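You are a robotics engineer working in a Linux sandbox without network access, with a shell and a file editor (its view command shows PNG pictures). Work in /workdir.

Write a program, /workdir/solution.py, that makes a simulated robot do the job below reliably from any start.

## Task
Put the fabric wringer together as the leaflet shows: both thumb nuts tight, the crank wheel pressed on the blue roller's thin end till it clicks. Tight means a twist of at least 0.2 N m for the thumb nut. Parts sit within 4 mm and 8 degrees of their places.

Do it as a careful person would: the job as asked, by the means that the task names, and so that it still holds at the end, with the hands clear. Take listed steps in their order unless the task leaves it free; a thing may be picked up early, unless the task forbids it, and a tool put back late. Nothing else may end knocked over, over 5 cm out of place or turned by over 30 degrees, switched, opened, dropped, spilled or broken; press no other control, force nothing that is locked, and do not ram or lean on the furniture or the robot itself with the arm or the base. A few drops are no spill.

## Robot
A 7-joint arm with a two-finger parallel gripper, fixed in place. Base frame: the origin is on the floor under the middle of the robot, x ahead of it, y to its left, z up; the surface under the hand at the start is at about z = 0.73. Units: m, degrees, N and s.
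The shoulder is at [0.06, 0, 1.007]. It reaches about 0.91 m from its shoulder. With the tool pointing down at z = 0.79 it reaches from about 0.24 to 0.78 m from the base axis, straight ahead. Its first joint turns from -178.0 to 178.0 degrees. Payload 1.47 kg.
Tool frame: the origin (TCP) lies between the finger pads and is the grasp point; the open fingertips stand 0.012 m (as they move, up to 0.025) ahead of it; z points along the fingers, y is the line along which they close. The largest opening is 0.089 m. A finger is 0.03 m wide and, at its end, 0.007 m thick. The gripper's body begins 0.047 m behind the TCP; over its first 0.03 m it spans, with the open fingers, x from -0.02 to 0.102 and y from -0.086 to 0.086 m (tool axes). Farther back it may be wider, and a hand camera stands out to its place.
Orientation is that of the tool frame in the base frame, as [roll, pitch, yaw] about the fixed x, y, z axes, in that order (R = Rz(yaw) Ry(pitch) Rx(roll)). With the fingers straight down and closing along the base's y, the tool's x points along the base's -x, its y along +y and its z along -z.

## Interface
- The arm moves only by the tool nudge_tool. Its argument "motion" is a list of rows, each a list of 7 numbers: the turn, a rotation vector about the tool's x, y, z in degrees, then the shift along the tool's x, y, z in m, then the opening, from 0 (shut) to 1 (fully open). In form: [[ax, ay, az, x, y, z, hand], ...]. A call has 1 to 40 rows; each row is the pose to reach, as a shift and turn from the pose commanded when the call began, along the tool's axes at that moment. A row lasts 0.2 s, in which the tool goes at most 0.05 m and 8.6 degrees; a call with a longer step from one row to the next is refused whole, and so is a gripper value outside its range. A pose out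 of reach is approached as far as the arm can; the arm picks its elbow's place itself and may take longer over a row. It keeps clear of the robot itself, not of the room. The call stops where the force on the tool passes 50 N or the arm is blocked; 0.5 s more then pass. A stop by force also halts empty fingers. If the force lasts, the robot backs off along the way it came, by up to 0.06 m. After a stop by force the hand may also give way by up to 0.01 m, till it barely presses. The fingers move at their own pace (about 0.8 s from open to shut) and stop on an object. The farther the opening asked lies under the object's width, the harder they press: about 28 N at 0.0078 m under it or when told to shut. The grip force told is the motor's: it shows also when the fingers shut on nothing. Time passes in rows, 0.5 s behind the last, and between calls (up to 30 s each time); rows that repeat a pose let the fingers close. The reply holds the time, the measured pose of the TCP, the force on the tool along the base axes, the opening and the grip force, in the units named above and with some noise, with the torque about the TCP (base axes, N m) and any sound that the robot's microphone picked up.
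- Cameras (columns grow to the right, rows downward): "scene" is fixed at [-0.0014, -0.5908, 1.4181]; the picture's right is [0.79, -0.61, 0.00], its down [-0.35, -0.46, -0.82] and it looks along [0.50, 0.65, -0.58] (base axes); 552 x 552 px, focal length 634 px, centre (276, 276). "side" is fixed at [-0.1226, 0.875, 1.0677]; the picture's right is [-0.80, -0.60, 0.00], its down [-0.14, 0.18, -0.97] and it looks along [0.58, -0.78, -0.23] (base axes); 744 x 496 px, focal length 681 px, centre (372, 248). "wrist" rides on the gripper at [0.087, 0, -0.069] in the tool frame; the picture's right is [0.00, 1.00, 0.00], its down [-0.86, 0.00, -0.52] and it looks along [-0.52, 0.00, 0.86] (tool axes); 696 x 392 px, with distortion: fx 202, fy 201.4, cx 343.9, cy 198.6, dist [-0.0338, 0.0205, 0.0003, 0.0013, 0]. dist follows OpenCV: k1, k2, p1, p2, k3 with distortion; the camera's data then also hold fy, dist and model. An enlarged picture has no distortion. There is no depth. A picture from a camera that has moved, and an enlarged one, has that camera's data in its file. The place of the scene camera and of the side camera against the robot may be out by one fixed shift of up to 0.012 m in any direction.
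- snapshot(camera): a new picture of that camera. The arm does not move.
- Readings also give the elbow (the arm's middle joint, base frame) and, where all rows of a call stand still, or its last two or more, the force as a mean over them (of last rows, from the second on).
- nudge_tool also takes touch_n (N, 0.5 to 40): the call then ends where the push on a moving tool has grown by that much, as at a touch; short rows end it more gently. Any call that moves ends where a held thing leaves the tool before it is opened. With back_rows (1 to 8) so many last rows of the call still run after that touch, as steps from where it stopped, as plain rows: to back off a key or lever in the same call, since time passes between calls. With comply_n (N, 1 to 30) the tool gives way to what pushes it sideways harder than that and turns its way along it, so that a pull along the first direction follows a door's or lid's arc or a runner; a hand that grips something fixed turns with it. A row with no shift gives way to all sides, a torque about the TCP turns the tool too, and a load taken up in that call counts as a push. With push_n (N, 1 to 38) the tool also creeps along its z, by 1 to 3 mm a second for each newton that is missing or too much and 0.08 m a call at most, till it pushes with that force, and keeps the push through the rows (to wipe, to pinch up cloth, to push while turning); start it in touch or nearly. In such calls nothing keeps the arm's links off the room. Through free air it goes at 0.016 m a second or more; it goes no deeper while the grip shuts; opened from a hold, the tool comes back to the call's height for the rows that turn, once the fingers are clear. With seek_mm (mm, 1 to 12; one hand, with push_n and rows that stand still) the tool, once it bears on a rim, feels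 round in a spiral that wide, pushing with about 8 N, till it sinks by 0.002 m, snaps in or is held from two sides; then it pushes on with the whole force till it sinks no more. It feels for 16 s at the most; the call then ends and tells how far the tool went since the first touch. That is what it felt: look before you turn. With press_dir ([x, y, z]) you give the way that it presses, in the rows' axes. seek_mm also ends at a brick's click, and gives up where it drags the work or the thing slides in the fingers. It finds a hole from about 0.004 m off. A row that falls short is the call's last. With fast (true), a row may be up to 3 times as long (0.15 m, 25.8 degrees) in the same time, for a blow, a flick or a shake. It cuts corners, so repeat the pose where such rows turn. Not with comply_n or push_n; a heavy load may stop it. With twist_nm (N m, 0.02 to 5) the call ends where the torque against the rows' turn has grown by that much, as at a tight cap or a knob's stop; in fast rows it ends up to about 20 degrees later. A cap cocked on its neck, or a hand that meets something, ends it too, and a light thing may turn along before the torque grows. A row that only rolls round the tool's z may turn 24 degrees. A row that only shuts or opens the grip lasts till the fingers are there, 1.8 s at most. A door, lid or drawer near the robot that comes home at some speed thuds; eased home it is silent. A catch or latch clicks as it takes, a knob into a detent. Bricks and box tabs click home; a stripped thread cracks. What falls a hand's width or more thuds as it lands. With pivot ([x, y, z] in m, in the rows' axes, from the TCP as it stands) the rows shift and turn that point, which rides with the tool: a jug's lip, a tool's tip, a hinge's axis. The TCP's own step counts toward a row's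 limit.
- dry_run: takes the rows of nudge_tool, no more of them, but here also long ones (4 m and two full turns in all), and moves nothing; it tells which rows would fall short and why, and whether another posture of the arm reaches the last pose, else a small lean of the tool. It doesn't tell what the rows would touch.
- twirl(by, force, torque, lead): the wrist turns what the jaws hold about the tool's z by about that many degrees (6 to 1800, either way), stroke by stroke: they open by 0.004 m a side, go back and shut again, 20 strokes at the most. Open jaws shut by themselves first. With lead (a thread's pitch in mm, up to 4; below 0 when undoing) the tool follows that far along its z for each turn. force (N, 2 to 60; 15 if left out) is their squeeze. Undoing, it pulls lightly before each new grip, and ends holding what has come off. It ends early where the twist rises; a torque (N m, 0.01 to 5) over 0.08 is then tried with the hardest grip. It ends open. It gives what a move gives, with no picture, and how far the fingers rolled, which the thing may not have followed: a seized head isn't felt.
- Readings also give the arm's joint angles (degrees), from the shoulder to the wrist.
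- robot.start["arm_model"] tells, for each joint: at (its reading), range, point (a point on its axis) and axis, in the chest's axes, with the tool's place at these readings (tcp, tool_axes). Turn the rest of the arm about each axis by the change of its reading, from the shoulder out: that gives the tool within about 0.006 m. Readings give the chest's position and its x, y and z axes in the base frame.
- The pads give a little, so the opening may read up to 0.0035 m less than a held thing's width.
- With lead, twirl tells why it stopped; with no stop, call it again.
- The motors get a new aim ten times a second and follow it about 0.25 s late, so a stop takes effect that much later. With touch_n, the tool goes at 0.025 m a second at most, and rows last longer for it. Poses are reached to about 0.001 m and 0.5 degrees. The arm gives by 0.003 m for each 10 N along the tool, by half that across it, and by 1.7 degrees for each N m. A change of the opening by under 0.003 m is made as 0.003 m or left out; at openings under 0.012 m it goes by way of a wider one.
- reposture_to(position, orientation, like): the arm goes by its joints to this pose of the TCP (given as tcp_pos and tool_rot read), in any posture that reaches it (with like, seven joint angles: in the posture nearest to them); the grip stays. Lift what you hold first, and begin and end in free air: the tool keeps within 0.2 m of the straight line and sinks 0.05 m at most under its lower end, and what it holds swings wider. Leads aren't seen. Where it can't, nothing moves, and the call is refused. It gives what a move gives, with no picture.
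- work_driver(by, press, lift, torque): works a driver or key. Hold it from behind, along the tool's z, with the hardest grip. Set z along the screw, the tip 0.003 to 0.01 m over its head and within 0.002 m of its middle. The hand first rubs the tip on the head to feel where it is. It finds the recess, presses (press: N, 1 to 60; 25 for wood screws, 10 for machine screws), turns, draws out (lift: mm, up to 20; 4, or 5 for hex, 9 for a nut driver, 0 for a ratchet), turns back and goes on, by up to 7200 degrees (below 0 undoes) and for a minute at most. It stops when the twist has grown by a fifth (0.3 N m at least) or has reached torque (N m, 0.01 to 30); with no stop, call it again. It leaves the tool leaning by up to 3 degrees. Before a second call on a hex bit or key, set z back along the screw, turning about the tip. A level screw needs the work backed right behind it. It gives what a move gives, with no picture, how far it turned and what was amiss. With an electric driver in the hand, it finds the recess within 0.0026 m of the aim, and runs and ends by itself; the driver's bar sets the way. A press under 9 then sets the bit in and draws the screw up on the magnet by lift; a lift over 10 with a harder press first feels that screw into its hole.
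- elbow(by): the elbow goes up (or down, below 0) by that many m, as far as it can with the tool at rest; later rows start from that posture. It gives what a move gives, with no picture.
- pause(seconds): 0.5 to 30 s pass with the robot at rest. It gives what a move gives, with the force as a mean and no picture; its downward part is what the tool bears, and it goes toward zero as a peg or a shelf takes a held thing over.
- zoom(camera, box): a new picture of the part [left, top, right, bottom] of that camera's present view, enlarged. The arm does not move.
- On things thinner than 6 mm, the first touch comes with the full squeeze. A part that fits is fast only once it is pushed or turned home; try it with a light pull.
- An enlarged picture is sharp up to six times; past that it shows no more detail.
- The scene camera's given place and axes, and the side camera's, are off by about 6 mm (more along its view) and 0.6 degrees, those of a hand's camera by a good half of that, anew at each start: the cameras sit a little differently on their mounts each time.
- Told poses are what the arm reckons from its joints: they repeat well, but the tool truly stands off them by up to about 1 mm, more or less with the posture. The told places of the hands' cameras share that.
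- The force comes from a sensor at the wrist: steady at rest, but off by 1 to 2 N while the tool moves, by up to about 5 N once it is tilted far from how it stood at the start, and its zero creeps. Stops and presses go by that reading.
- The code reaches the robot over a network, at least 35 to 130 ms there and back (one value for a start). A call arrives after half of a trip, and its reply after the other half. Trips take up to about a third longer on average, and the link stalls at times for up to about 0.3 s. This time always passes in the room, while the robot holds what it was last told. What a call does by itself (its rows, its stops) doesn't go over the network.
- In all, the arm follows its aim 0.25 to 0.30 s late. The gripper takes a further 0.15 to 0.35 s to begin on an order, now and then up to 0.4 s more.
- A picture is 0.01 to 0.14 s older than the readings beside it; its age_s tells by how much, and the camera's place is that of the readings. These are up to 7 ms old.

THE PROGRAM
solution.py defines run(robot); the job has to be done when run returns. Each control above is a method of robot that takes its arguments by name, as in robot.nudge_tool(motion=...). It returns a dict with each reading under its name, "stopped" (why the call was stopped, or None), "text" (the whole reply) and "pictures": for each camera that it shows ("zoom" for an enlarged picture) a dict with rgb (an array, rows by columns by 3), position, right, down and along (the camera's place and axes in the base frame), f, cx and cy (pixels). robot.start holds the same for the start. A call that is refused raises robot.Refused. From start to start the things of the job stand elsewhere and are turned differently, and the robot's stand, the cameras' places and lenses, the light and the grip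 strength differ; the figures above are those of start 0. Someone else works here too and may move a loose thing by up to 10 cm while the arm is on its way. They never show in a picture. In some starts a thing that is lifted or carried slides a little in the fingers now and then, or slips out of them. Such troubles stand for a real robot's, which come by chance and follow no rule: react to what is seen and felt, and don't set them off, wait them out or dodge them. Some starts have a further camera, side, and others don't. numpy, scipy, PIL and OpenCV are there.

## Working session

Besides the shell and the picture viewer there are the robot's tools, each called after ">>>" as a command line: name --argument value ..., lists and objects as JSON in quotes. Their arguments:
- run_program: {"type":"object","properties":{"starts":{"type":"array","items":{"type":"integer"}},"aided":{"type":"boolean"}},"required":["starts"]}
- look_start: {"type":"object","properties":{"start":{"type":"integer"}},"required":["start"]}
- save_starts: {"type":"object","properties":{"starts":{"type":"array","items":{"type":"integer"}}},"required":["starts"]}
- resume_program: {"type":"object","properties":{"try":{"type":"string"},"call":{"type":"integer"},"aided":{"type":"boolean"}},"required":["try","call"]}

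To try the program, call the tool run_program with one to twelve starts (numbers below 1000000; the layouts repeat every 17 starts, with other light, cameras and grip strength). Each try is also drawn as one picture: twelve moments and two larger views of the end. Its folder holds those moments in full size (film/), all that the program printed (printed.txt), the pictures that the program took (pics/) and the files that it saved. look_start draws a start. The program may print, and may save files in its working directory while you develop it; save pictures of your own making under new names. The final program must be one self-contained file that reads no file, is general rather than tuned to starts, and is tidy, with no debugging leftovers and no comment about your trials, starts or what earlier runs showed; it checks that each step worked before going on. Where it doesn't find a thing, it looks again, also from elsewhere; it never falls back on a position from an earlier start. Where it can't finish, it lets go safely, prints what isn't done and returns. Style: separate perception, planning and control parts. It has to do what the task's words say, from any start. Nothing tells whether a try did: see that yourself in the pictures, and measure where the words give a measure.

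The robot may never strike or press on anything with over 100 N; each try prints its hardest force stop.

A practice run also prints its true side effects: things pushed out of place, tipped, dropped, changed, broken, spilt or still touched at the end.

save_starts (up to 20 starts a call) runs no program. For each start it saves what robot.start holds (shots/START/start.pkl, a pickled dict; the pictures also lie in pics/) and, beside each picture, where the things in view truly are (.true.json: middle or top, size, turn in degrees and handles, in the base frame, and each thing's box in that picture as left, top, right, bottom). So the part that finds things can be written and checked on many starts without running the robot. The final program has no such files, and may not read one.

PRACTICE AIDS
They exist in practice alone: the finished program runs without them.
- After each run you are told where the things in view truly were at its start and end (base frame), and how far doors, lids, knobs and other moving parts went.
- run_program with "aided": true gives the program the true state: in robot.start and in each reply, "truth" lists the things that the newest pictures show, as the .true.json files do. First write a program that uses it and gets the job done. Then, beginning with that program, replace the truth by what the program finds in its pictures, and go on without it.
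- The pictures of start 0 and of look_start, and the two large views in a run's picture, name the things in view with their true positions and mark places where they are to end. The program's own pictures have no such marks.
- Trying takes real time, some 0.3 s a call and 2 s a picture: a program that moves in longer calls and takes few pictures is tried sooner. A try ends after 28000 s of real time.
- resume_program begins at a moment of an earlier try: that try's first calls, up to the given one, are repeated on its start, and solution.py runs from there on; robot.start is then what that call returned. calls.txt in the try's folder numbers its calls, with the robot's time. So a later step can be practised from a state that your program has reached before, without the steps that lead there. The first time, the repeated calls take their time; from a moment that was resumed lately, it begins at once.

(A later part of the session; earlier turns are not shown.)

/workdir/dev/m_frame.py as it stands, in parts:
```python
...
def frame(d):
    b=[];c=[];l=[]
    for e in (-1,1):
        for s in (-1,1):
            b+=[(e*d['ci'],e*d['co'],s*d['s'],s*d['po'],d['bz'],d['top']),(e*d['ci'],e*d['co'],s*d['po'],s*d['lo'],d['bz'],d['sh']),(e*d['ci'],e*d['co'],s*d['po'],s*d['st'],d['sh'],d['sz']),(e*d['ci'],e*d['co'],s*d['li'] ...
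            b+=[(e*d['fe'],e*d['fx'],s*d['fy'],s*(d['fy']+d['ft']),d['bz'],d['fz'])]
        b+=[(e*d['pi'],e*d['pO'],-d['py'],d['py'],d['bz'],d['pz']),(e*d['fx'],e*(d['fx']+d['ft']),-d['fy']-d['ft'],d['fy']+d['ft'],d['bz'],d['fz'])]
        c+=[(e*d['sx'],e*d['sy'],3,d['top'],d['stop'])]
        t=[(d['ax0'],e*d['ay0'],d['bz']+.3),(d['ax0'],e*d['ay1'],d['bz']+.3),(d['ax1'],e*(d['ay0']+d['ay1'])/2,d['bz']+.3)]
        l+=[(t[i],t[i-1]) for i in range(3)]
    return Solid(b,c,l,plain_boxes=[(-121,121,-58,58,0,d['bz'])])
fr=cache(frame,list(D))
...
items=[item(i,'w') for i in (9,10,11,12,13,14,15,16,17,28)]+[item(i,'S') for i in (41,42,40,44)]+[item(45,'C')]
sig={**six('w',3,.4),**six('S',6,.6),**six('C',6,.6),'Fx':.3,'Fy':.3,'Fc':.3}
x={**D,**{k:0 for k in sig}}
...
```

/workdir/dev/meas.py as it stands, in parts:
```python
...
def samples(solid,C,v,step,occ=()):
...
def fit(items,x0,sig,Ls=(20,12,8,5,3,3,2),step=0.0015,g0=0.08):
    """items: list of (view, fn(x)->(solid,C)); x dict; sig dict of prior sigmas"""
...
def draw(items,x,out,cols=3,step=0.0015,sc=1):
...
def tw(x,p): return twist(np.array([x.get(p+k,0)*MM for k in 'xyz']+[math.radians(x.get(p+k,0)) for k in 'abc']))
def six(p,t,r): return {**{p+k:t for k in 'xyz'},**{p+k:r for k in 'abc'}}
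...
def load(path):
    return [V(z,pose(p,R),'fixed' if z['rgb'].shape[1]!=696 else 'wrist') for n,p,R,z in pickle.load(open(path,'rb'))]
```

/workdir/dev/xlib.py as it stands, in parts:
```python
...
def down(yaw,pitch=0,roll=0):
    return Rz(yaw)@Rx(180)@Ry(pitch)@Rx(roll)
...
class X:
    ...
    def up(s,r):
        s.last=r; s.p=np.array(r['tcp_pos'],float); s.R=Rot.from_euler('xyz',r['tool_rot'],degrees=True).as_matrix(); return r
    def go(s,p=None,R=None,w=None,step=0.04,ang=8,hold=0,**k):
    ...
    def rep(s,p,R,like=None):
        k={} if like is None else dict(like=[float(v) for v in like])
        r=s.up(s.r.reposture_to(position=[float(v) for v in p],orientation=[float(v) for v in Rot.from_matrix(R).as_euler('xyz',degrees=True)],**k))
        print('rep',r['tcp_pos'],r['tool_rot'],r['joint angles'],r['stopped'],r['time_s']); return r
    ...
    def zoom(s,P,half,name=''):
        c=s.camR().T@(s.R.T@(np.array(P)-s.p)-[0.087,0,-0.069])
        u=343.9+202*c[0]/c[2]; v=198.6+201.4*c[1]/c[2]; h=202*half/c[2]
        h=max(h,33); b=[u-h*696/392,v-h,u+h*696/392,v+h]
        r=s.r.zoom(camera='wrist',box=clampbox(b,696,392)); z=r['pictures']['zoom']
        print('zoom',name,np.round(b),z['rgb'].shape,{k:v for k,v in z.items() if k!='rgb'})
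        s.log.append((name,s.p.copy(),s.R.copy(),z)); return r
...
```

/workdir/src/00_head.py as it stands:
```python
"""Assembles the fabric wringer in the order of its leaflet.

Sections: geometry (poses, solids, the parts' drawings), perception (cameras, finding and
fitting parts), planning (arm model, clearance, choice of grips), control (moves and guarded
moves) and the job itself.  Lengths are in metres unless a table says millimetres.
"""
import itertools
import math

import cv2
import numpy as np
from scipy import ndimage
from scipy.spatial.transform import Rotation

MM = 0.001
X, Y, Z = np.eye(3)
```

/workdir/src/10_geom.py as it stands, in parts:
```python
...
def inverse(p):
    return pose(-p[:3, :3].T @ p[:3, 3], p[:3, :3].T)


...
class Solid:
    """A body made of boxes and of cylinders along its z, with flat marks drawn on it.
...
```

View /workdir/dev/m.png

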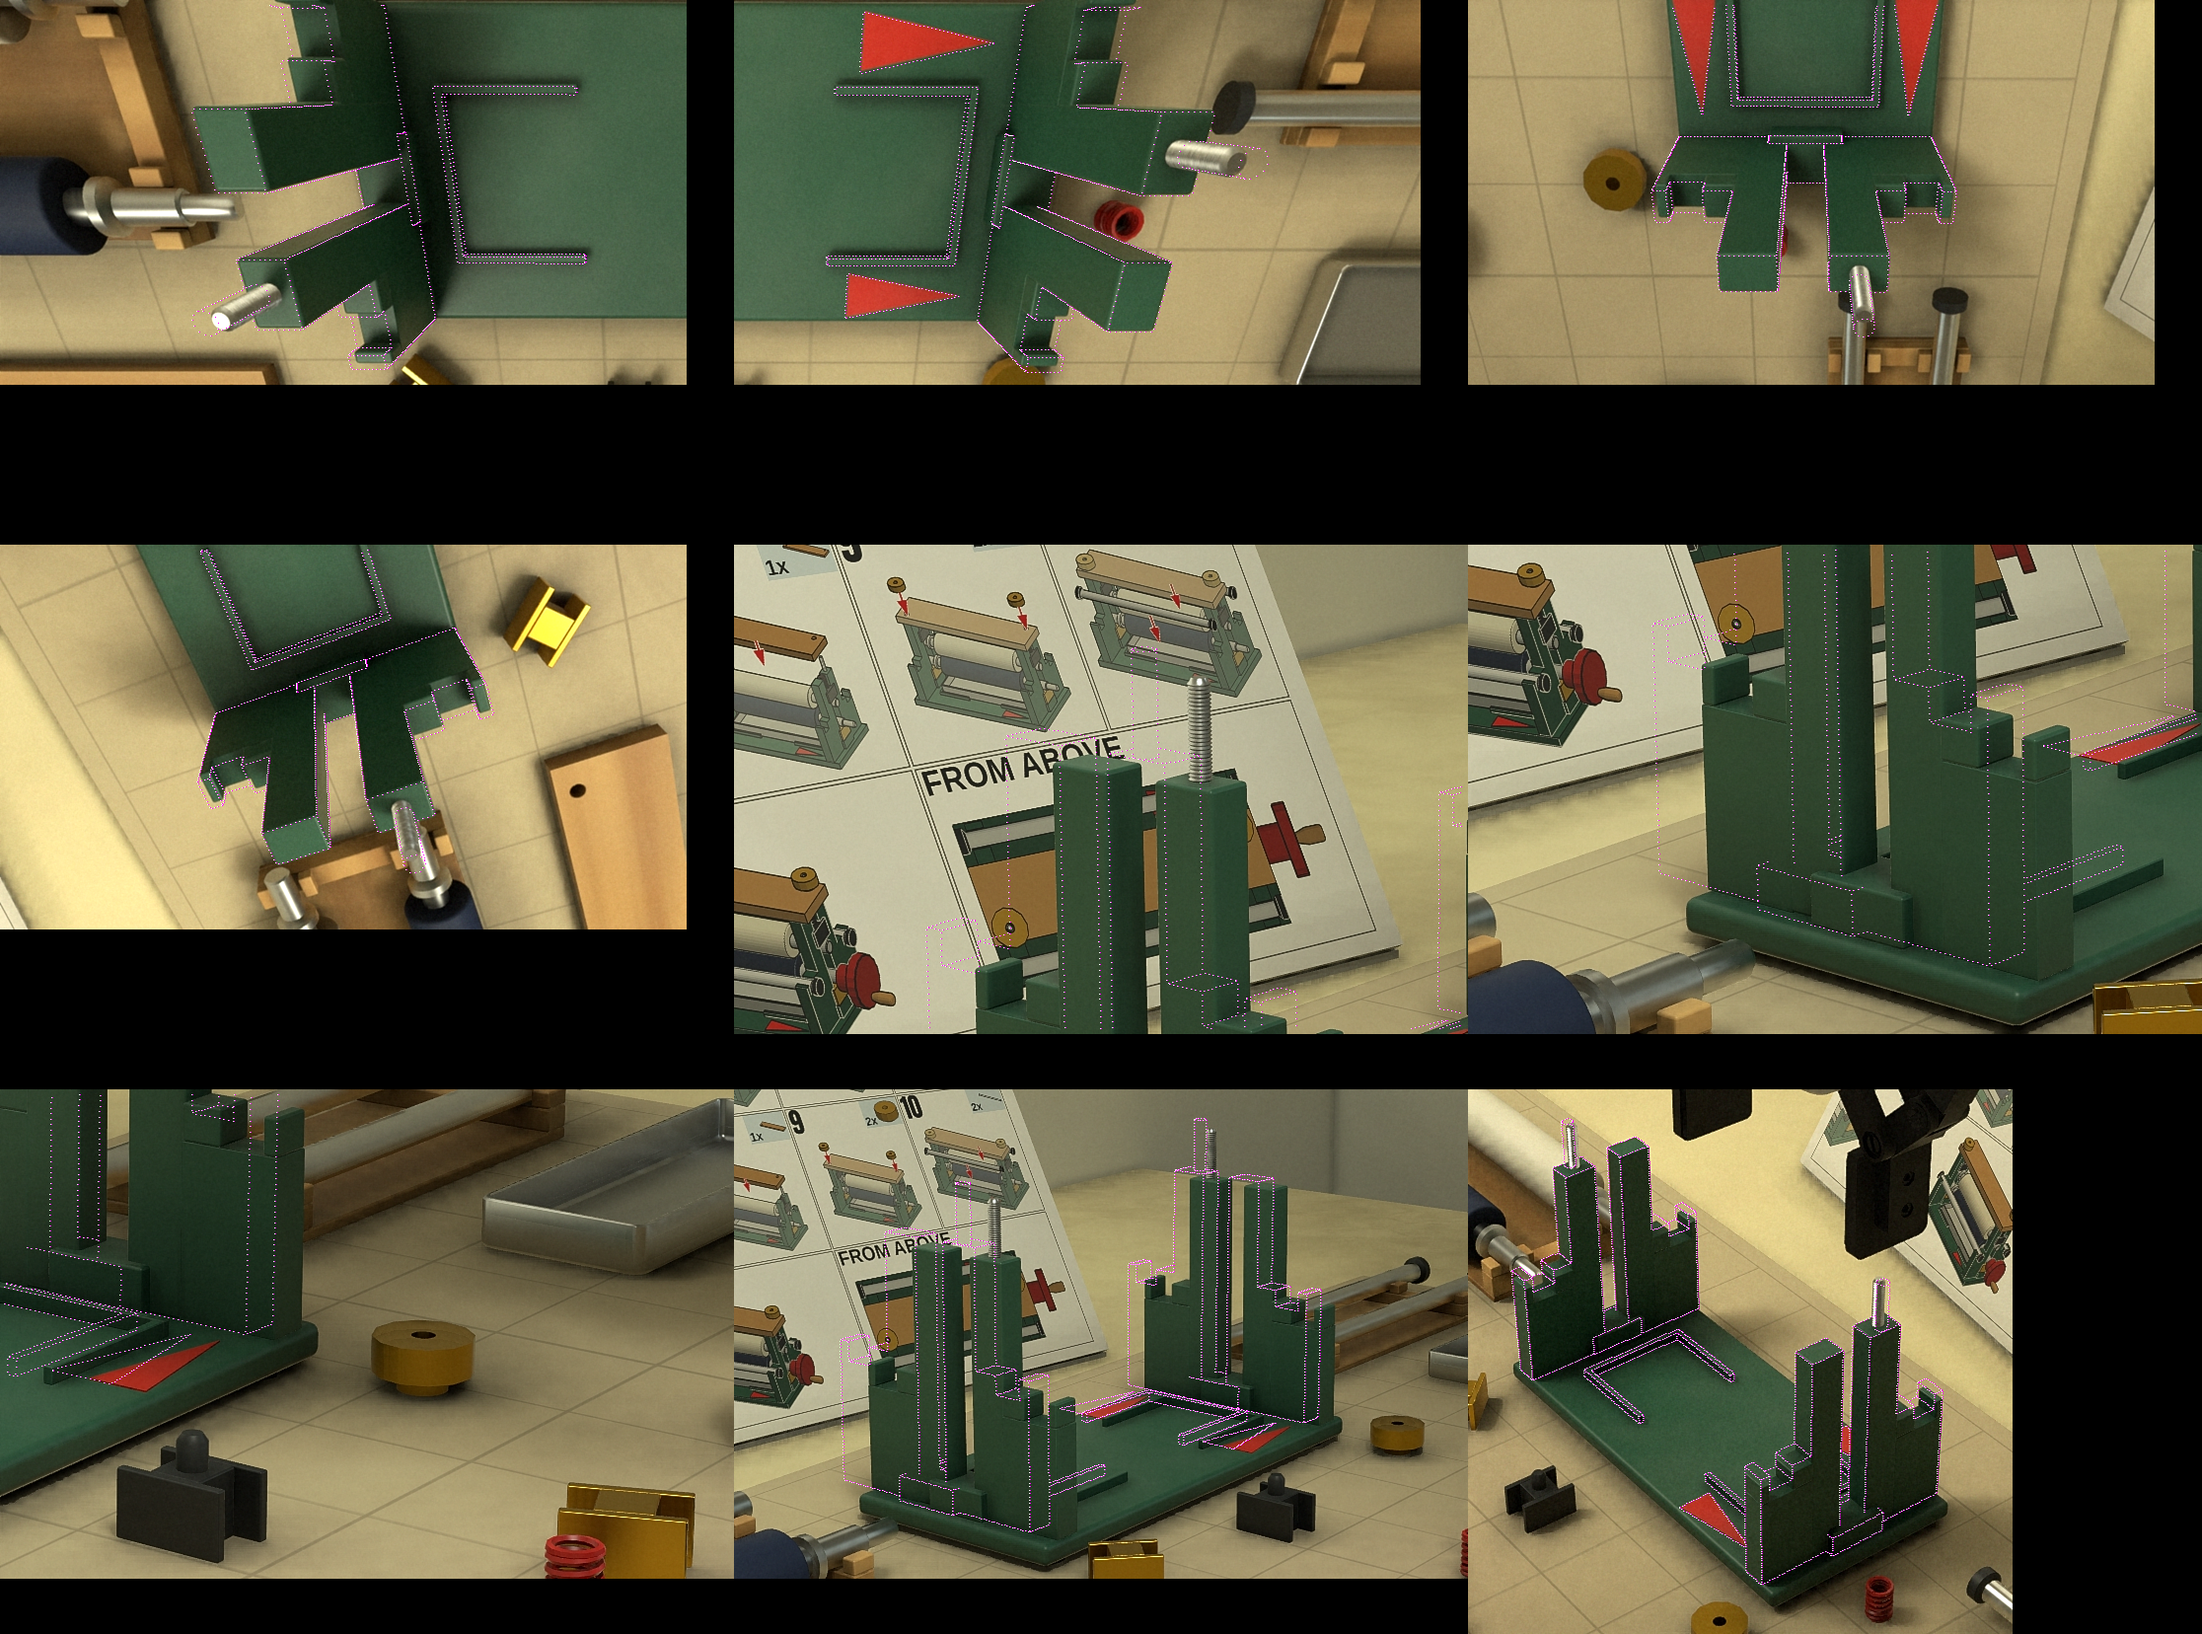

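```bash
cd /workdir; python3 - <<'E'
s=open('dev/m_frame.py').read()
a=s.index("sig={**six")
s=s[:a]+'''
x=pickle.load(open('/workdir/dev/x_frame.pkl','rb'))
x.update(sx=105,sh=66,sz=75,lz=75,stop=160,top=134,pi=95,pO=115,Sb=x['Sb']-0.73,Sa=x['Sa']+0.3)
sig={**six('S',20,2)}
x=fit(items[10:14],x,sig,Ls=(30,20,12,8,5),step=0.003)
sig={**six('w',3,.4),**six('S',10,1),**six('C',10,1),'Fx':.3,'Fy':.3,'Fc':.3}
sig.update({k:3 for k in D}); 
x=fit(items,x,sig,Ls=(14,12,10,8,5,4,3,3,2,2),step=0.002)
draw([items[i] for i in (1,2,5,7,10,11,12,13,14)],x,'/workdir/dev/m.png')
pickle.dump(x,open('/workdir/dev/x_frame2.pkl','wb'))
'''
s=s.replace("return Solid(b,c,l,plain_boxes=[(-121,121,-58,58,0,d['bz'])])","return Solid(b,c,l,plain_boxes=[(-121,121,-58,58,0,d['bz'])])")
open('dev/m_frame2.py','w').write(s)
E
time python3 dev/m_frame2.py
```

```text
n 2226 medres 1.11 Sx=9.88~1.03 Sy=-0.58~1.22 Sz=24.88~0.96 Sa=0.28~0.07 Sb=-1.58~0.06 Sc=-0.30~0.07
n 17112 medres 0.42 wx=1.90~0.13 wy=-0.01~0.51 wz=-3.24~0.83 wa=0.17~0.03 wb=0.16~0.02 wc=-0.26~0.02 Sx=8.01~0.81 Sy=-12.62~1.17 Sz=22.23~0.72 Sa=-0.36~0.04 Sb=-1.42~0.05 Sc=-0.31~0.04 Cx=3.54~0.89 Cy=-9.48~1.33 Cz=-13.62~1.04 Ca=-0.39~0.06 Cb=0.10~0.05 Cc=0.09~0.04 Fx=0.26~0.03 Fy=-0.52~0.02 Fc=0.11~0.02 ci=98.46~0.05 co=111.27~0.06 s=8.25~0.03 po=26.66~0.04 top=133.19~0.97 st=38.50~0.08 sh=64.20~0.98 sz=74.58~0.98 li=52.36~0.07 lo=56.83~0.05 lz=74.59~0.98 bz=12.91~0.98 sx=105.27~0.13 sy=17.28~0.07 stop=161.26~0.98 pi=94.05~0.08 pO=115.42~0.12 py=15.83~0.10 pz=26.51~0.98 fx=81.19~0.05 fy=29.40~0.04 ft=-0.01~0.04 fe=30.23~0.19 fz=17.46~0.98 ax0=39.62~0.11 ax1=90.19~0.58 ay0=36.53~0.12 ay1=55.37~0.12
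real	0m39.900s
user	0m41.126s
sys	0m0.200s
```

View /workdir/dev/m.png

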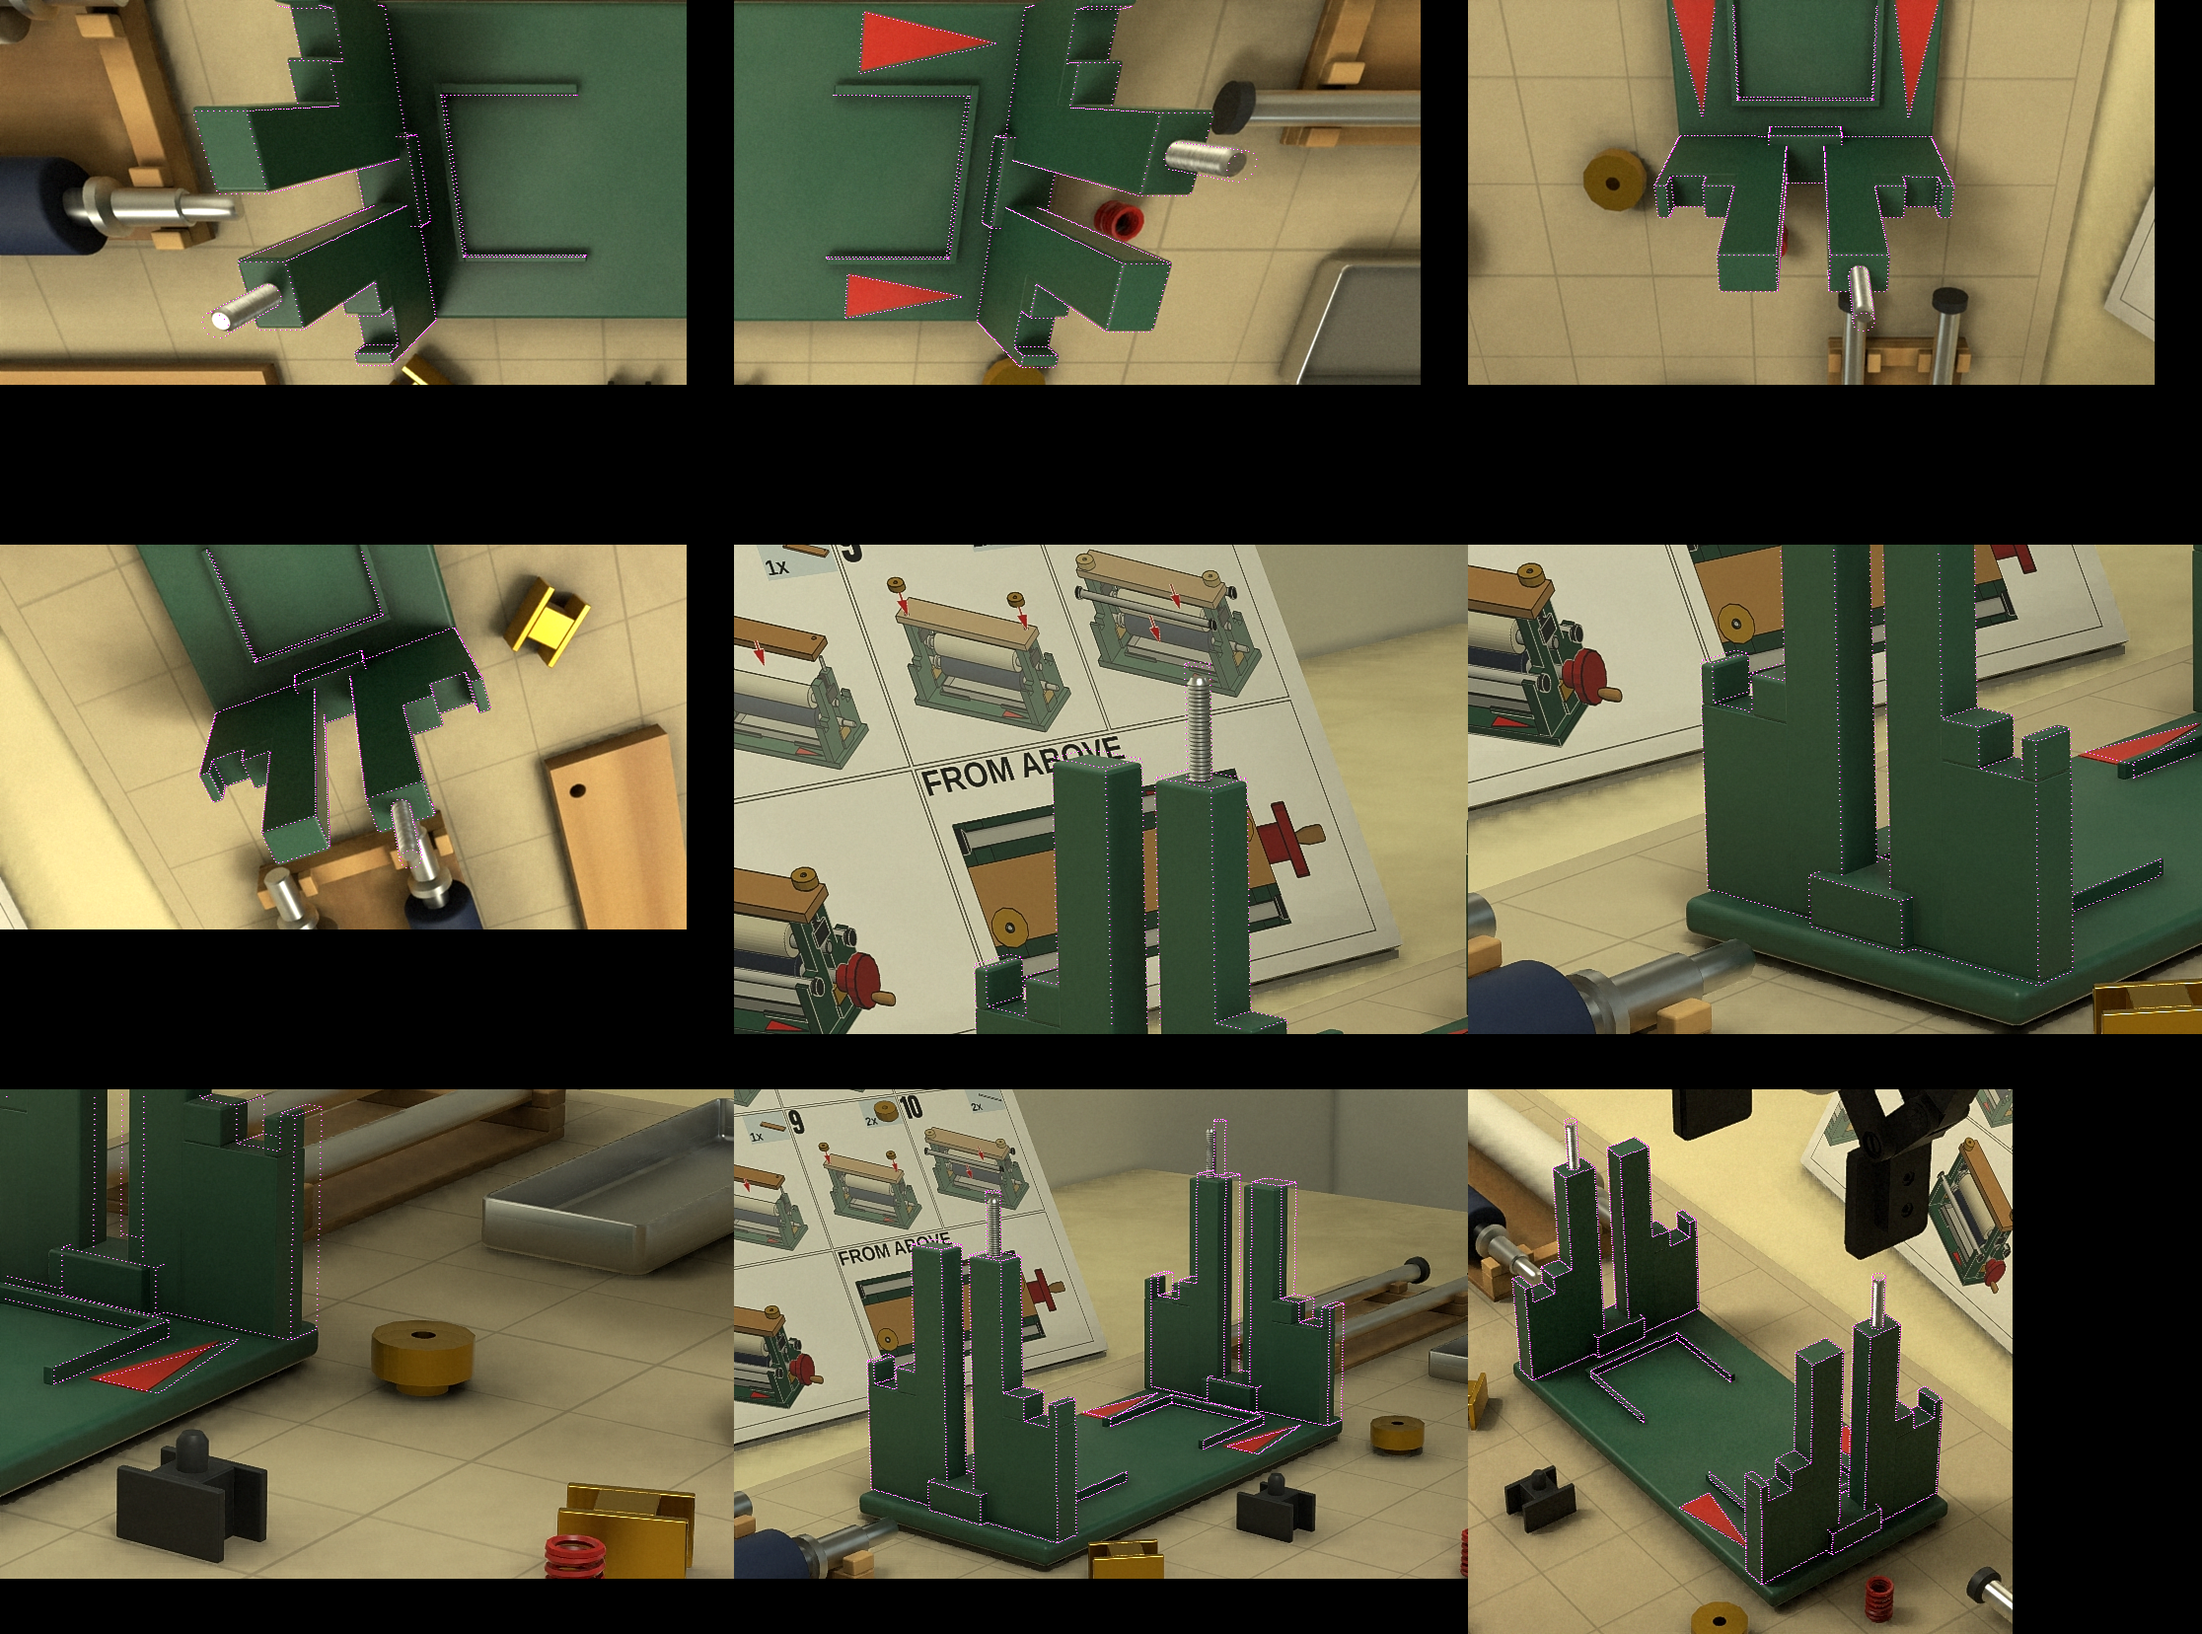

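```bash
cd /workdir; cat >> dev/meas.py <<'E'
def coarse(item,x,R=60,step=0.002):
    v,fn=item; so,C=fn(x); P,u,n,ok,sil=samples(so,C,v,step); u,n=u[ok],n[ok]
    im=cv2.GaussianBlur(v.img,(0,0),1.5); gx=cv2.Sobel(im,-1,1,0); gy=cv2.Sobel(im,-1,0,1); H,W=gx.shape[:2]
    best=(-1,)
    for dx in range(-R,R+1,2):
        for dy in range(-R,R+1,2):
            a=np.clip((u[:,0]+dx).astype(int),0,W-1); b=np.clip((u[:,1]+dy).astype(int),0,H-1)
            s=np.minimum(np.linalg.norm(gx[b,a]*n[:,:1]+gy[b,a]*n[:,1:],axis=1),0.6).mean()
            if s>best[0]: best=(s,dx,dy)
    return best[1:]
E
python3 - <<'E'
s=open('dev/m_frame2.py').read()
a=s.index("x=pickle.load(open('/workdir/dev/x_frame.pkl'")
s=s[:a]+'''
x=pickle.load(open('/workdir/dev/x_frame2.pkl','rb'))
for k in 'top sh sz lz bz pz fz'.split(): x[k]+=1.1
x.update(ft=3,stop=159.5,pi=95,pO=115,ax1=89,wz=x['wz']-1,**six('S',0,0))
dx,dy=coarse(items[13],x); x['Sb']=-math.degrees(dx/L[44].f); x['Sa']=math.degrees(dy/L[44].f)
x=fit(items[13:14],x,six('S',8,1),Ls=(10,8,5,4,3),step=0.003)
sig={**six('w',3,.4),**six('S',10,1),**six('C',10,1),'Fx':.3,'Fy':.3,'Fc':.3}
x=fit(items,x,sig,Ls=(6,5,4,3),step=0.002)
sig.update({k:3 for k in D if k not in('bz',)}); 
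for i in (9,12,15,28): sig.update(six(f'v{i}',0.3,0.05))
for k in sig: x.setdefault(k,0)
def item2(i,j):
    v=L[i]; return v,lambda x:(fr(x),inverse(v.told@tw(x,'w')@tw(x,f'v{j}'))@F0@tw(x,'F'))
items[:10]=[item2(i,j) for i,j in ((9,9),(10,9),(11,9),(12,12),(13,12),(14,12),(15,15),(16,15),(17,15),(28,28))]
x=fit(items,x,sig,Ls=(4,4,3,3,2,2),step=0.002)
draw([items[i] for i in (10,11,12,13)],x,'/workdir/dev/m.png',cols=2)
pickle.dump(x,open('/workdir/dev/x_frame3.pkl','wb'))
'''
open('dev/m_frame3.py','w').write(s)
E
time python3 dev/m_frame3.py
```

```text
n 1173 medres 0.33 Sx=-3.00~1.05 Sy=-8.27~1.18 Sz=6.47~0.99 Sa=0.01~0.06 Sb=-0.63~0.06 Sc=-0.03~0.07
n 15738 medres 0.45 wx=1.74~0.14 wy=0.31~0.13 wz=-4.31~0.09 wa=0.09~0.03 wb=0.09~0.02 wc=-0.05~0.02 Sx=-7.14~0.65 Sy=-8.39~0.57 Sz=6.92~0.48 Sa=0.00~0.03 Sb=-0.40~0.04 Sc=0.03~0.03 Cx=1.05~1.02 Cy=-10.40~1.15 Cz=-13.83~0.86 Ca=-0.39~0.06 Cb=0.24~0.06 Cc=0.23~0.05 Fx=0.18~0.03 Fy=-0.44~0.02 Fc=-0.09~0.03
n 15872 medres 0.33 wx=1.64~0.24 wy=0.29~0.35 wz=-4.25~0.63 wa=0.09~0.04 wb=0.11~0.07 wc=-0.09~0.10 Sx=-6.36~2.00 Sy=-7.12~0.59 Sz=7.14~2.19 Sa=0.07~0.03 Sb=-0.45~0.11 Sc=0.03~0.04 Cx=1.40~1.84 Cy=-9.51~1.03 Cz=-12.99~2.36 Ca=-0.34~0.05 Cb=0.22~0.10 Cc=0.19~0.08 Fx=0.16~0.18 Fy=-0.43~0.17 Fc=-0.07~0.11 ci=98.19~0.21 co=111.44~0.24 s=8.32~0.03 po=26.58~0.07 top=134.11~0.27 st=38.41~0.10 sh=64.93~0.14 sz=75.55~0.15 li=52.37~0.12 lo=56.75~0.13 lz=75.50~0.16 sx=105.08~0.24 sy=17.28~0.07 stop=158.83~0.35 pi=94.12~0.21 pO=115.59~0.26 py=15.79~0.10 pz=27.24~0.10 fx=81.20~0.18 fy=29.28~0.07 ft=2.78~0.05 fe=30.30~0.16 fz=18.62~0.06 ax0=39.68~0.13 ax1=90.44~0.56 ay0=36.48~0.13 ay1=55.35~0.16 v9x=-0.05~0.24 v9y=0.17~0.23 v9z=-0.19~0.21 v9a=0.03~0.04 v9b=-0.02~0.04 v9c=0.00~0.03 v12x=0.06~0.25 v12y=-0.01~0.24 v12z=0.04~0.23 v12a=0.01~0.04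 v12b=0.02~0.04 v12c=-0.02~0.03 v15x=-0.03~0.24 v15y=-0.18~0.23 v15z=0.12~0.21 v15a=-0.01~0.04 v15b=0.01~0.04 v15c=0.00~0.03 v28x=0.02~0.28 v28y=0.02~0.28 v28z=0.04~0.26 v28a=-0.03~0.04 v28b=-0.00~0.04 v28c=0.01~0.04
real	0m26.257s
user	0m27.501s
sys	0m0.195s
```

View /workdir/dev/m.png

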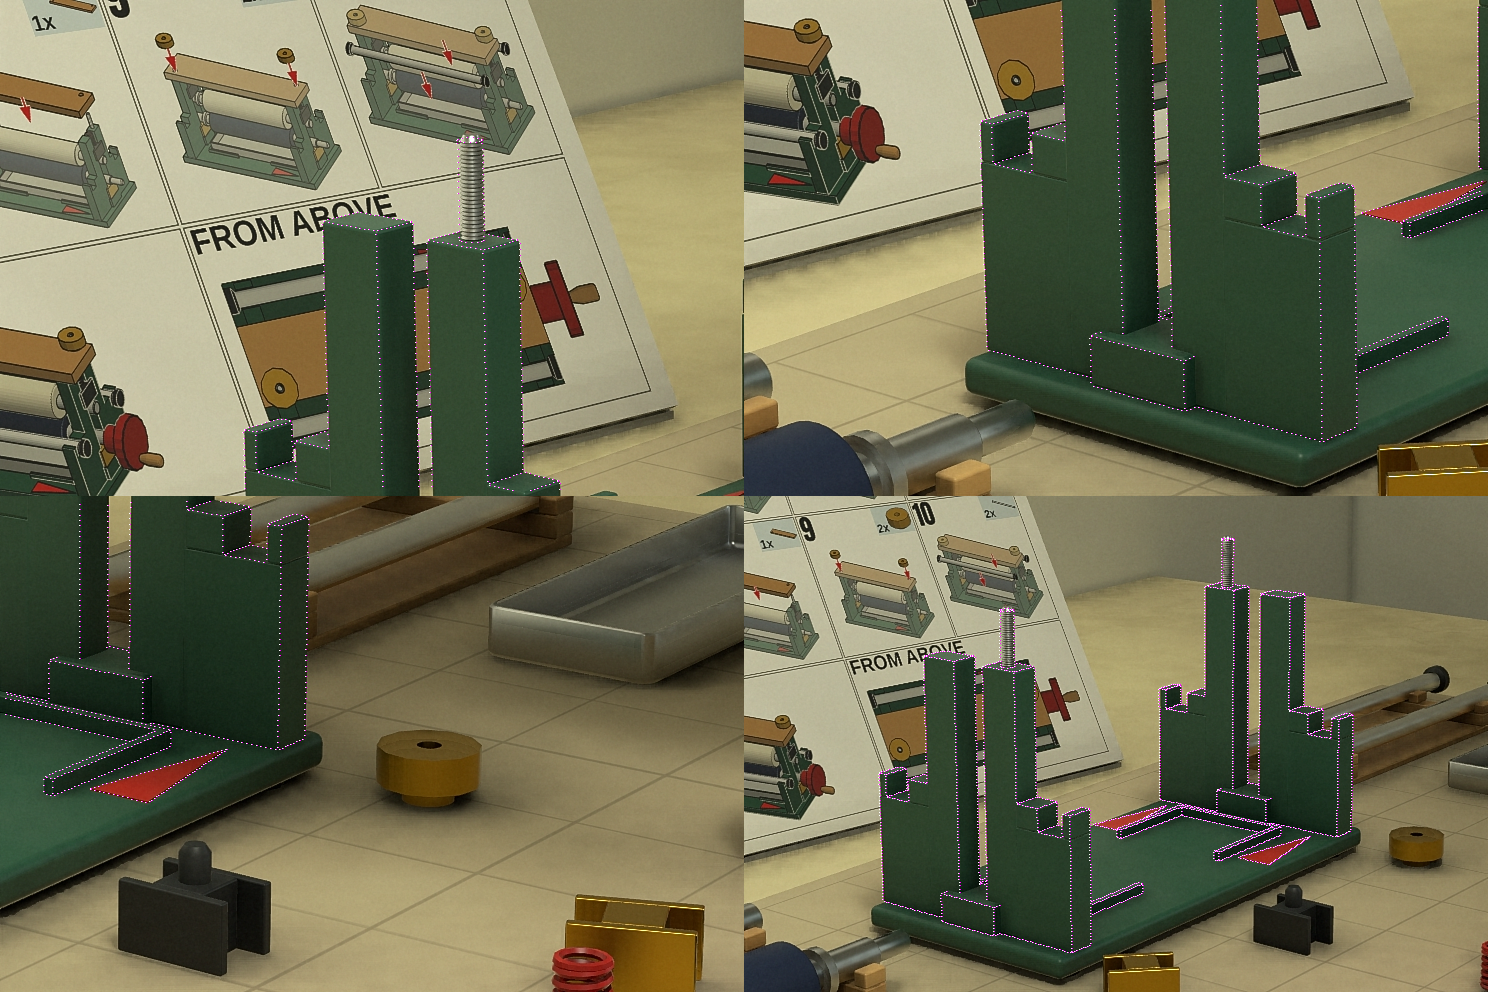

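```bash
cd /workdir; cat > dev/e3.py <<'E'
def run(robot):
    x=X(robot)
    x.go([0.40,0.0,1.05])
    x.rep([0.40,0.0,1.05],down(90),like=[0,-10,0,110,0,80,-90])
    x.rep([0.45,0.1,1.05],down(0),like=[0,-10,0,110,0,80,0])
    def raw(rows,**k):
        p0,R0=x.p,x.R
        r=x.up(robot.nudge_tool(motion=[[float(v) for v in q]+[1.0] for q in rows],**k))
        print('raw',np.round(rows[-1][:3],2),np.round(np.array(rows[-1][3:])*1000,2),len(rows),k,'moved',(R0.T@(x.p-p0)*1000).round(1),Rot.from_matrix(R0.T@x.R).as_rotvec(degrees=True).round(2),r['tcp_pos'],r['tool_rot'],r['time_s'],r['ft_force'])
    x.go([0.5,0.1,0.96])
    for i in range(3): raw([[0]*6])
    for i in range(4): raw([[0,0,0,0.0003,0,0]])
    for i in range(4): raw([[0,0,0,-0.0003,0,0]])
    for i in range(3): raw([[0,0,0,0,0.001,0]])
    for i in range(3): raw([[0,0,0,0,-0.001,0]]*3)
    for i in range(3): raw([[0.2,0,0,0,0,0]])
    for i in range(3): raw([[-0.2,0,0,0,0,0]])
    for i in range(4):
        raw([[0,0,0,0,0,0.02]]); raw([[0,0,0,0,0,-0.02]])
    for i in range(4):
        raw([[0,0,0,0,0,0.02]],touch_n=5); raw([[0,0,0,0,0,-0.02]],touch_n=5)
    for i in range(4):
        raw([[0,0,0,0,0,0.002*(k+1)] for k in range(10)]); raw([[0,0,0,0,0,-0.002*(k+1)] for k in range(10)])
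    r=x.up(robot.pause(seconds=1)); print(r['text'])
    def view(P,yaw,h,back,half,name,side=0):
        R=down(yaw); cam=np.array(P)+R@[back,side,-h]; p=cam-R@[0.087,0,-0.069]
        if x.p[2]<0.95: x.go([*x.p[:2],0.96])
        x.go([*p[:2],max(p[2],0.96)],R); x.go(p,R,hold=1); x.zoom(P,half,name)
    view([0.343,-0.172,0.746],-20,0.15,0.03,0.025,'nut')
    view([0.343,-0.172,0.746],-90,0.13,0.13,0.025,'nut')
    view([0.295,-0.039,0.767],-90,0.15,0.13,0.045,'wheel')
    view([0.295,-0.039,0.767],0,0.17,0.03,0.04,'wheel')
    view([0.438,-0.228,0.747],0,0.2,0.05,0.055,'pan')
    view([0.438,-0.228,0.747],-60,0.2,0.12,0.06,'pan')
    view([0.547,-0.198,0.757],0,0.22,0.03,0.08,'rods')
    x.zoom([0.547,-0.1,0.757],0.04,'rodsL');x.zoom([0.547,-0.3,0.757],0.04,'rodsR')
    view([0.389,0.407,0.745],0,0.22,0.03,0.08,'bar')
    x.zoom([0.389,0.31,0.745],0.04,'barR'); x.zoom([0.389,0.51,0.745],0.04,'barL')
    view([0.52,0.40,0.764],0,0.26,0.03,0.10,'rollers')
    x.zoom([0.489,0.3,0.764],0.04,'blueR');x.zoom([0.561,0.31,0.764],0.04,'whiteR'); x.zoom([0.489,0.50,0.764],0.04,'blueL');x.zoom([0.561,0.50,0.764],0.04,'whiteL')
    view([0.499,0.102,0.80],0,0.27,0.03,0.10,'frame')
    for w in (0.0888,0.05,0.02):
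        x.go([0.45,-0.45,0.9] if w>0.08 else None,down(-45),w=w,hold=1) if w<0.08 else (x.go([0.45,-0.45,1.0],down(-45)),x.go([0.45,-0.45,0.9]))
        x.zoom(x.p+[0,0,-0.005],0.04,f'fing{x.last["grip_width"]}')
    pickle.dump(x.log,open('log.pkl','wb'))
    print('.'*2500)
E
cat dev/xlib.py dev/e3.py > solution.py
```

```text
(no output)
```

>>> run_program --starts '[0]' --aided true

```text
start 0: the program ran to its end; ended at 133 s after 105 calls; force stops 0; side effects: none; picture: runs/006_start0/film.png
truly, at the start (base frame, m): wringer frame middle [0.499, 0.102, 0.819], turned -90.0 degrees; drip pan middle [0.438, -0.228, 0.747], turned -90.0 degrees; blue drive roller middle [0.489, 0.397, 0.764], turned 180.0 degrees; white roller middle [0.561, 0.407, 0.764], turned 180.0 degrees; top bar middle [0.389, 0.407, 0.745], turned -90.0 degrees; brass bearing middle [0.404, 0.214, 0.748], turned -45.0 degrees; pressure block middle [0.28, 0.197, 0.752], turned 60.0 degrees; red spring middle [0.292, 0.11, 0.749], turned -168.0 degrees; guide rod middle [0.523, -0.198, 0.757], turned 0.0 degrees; brass bearing middle [0.298, 0.074, 0.748], turned -68.0 degrees; pressure block middle [0.393, 0.116, 0.752], turned -91.0 degrees; red spring middle [0.482, -0.05, 0.749], turned -165.0 degrees; guide rod middle [0.571, -0.198, 0.757], turned 0.0 degrees; thumb nut middle [0.408, -0.019, 0.746], turned -84.0 degrees; thumb nut middle [0.343, -0.172, 0.746], turned -90.0 degrees; crank wheel middle [0.295, -0.039, 0.767], turned -177.0 degrees
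truly, at the end (base frame, m): wringer frame middle [0.499, 0.102, 0.819], turned -90.0 degrees; drip pan middle [0.438, -0.228, 0.747], turned -90.0 degrees; blue drive roller middle [0.489, 0.397, 0.764], turned 180.0 degrees; white roller middle [0.561, 0.407, 0.764], turned 180.0 degrees; top bar middle [0.389, 0.407, 0.745], turned -90.0 degrees; brass bearing middle [0.404, 0.214, 0.748], turned -45.0 degrees; pressure block middle [0.28, 0.197, 0.752], turned 60.0 degrees; red spring middle [0.292, 0.11, 0.749], turned -168.0 degrees; guide rod middle [0.523, -0.198, 0.757], turned 0.0 degrees; brass bearing middle [0.298, 0.074, 0.748], turned -68.0 degrees; pressure block middle [0.393, 0.116, 0.752], turned -91.0 degrees; red spring middle [0.482, -0.05, 0.749], turned -165.0 degrees; guide rod middle [0.571, -0.198, 0.757], turned 0.0 degrees; thumb nut middle [0.408, -0.019, 0.746], turned -84.0 degrees; thumb nut middle [0.343, -0.172, 0.746], turned -90.0 degrees; crank wheel middle [0.295, -0.039, 0.767], turned -177.0 degrees
..........................................................................................................................................................................................................................................................................................................................................................................................................................................................................................................................................................................................................................................................................................................................................................................................................................................................................................................................................................................................................................................................................................................................................................................................................................................................................................................................................................................................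.........................................................................................................................................................................................................................................................................................................................................................................................................................................................................................................................................................................................................................................................................................................................................................................................................................................................................................................................................................................................................................................................................................................................................................................................................
```

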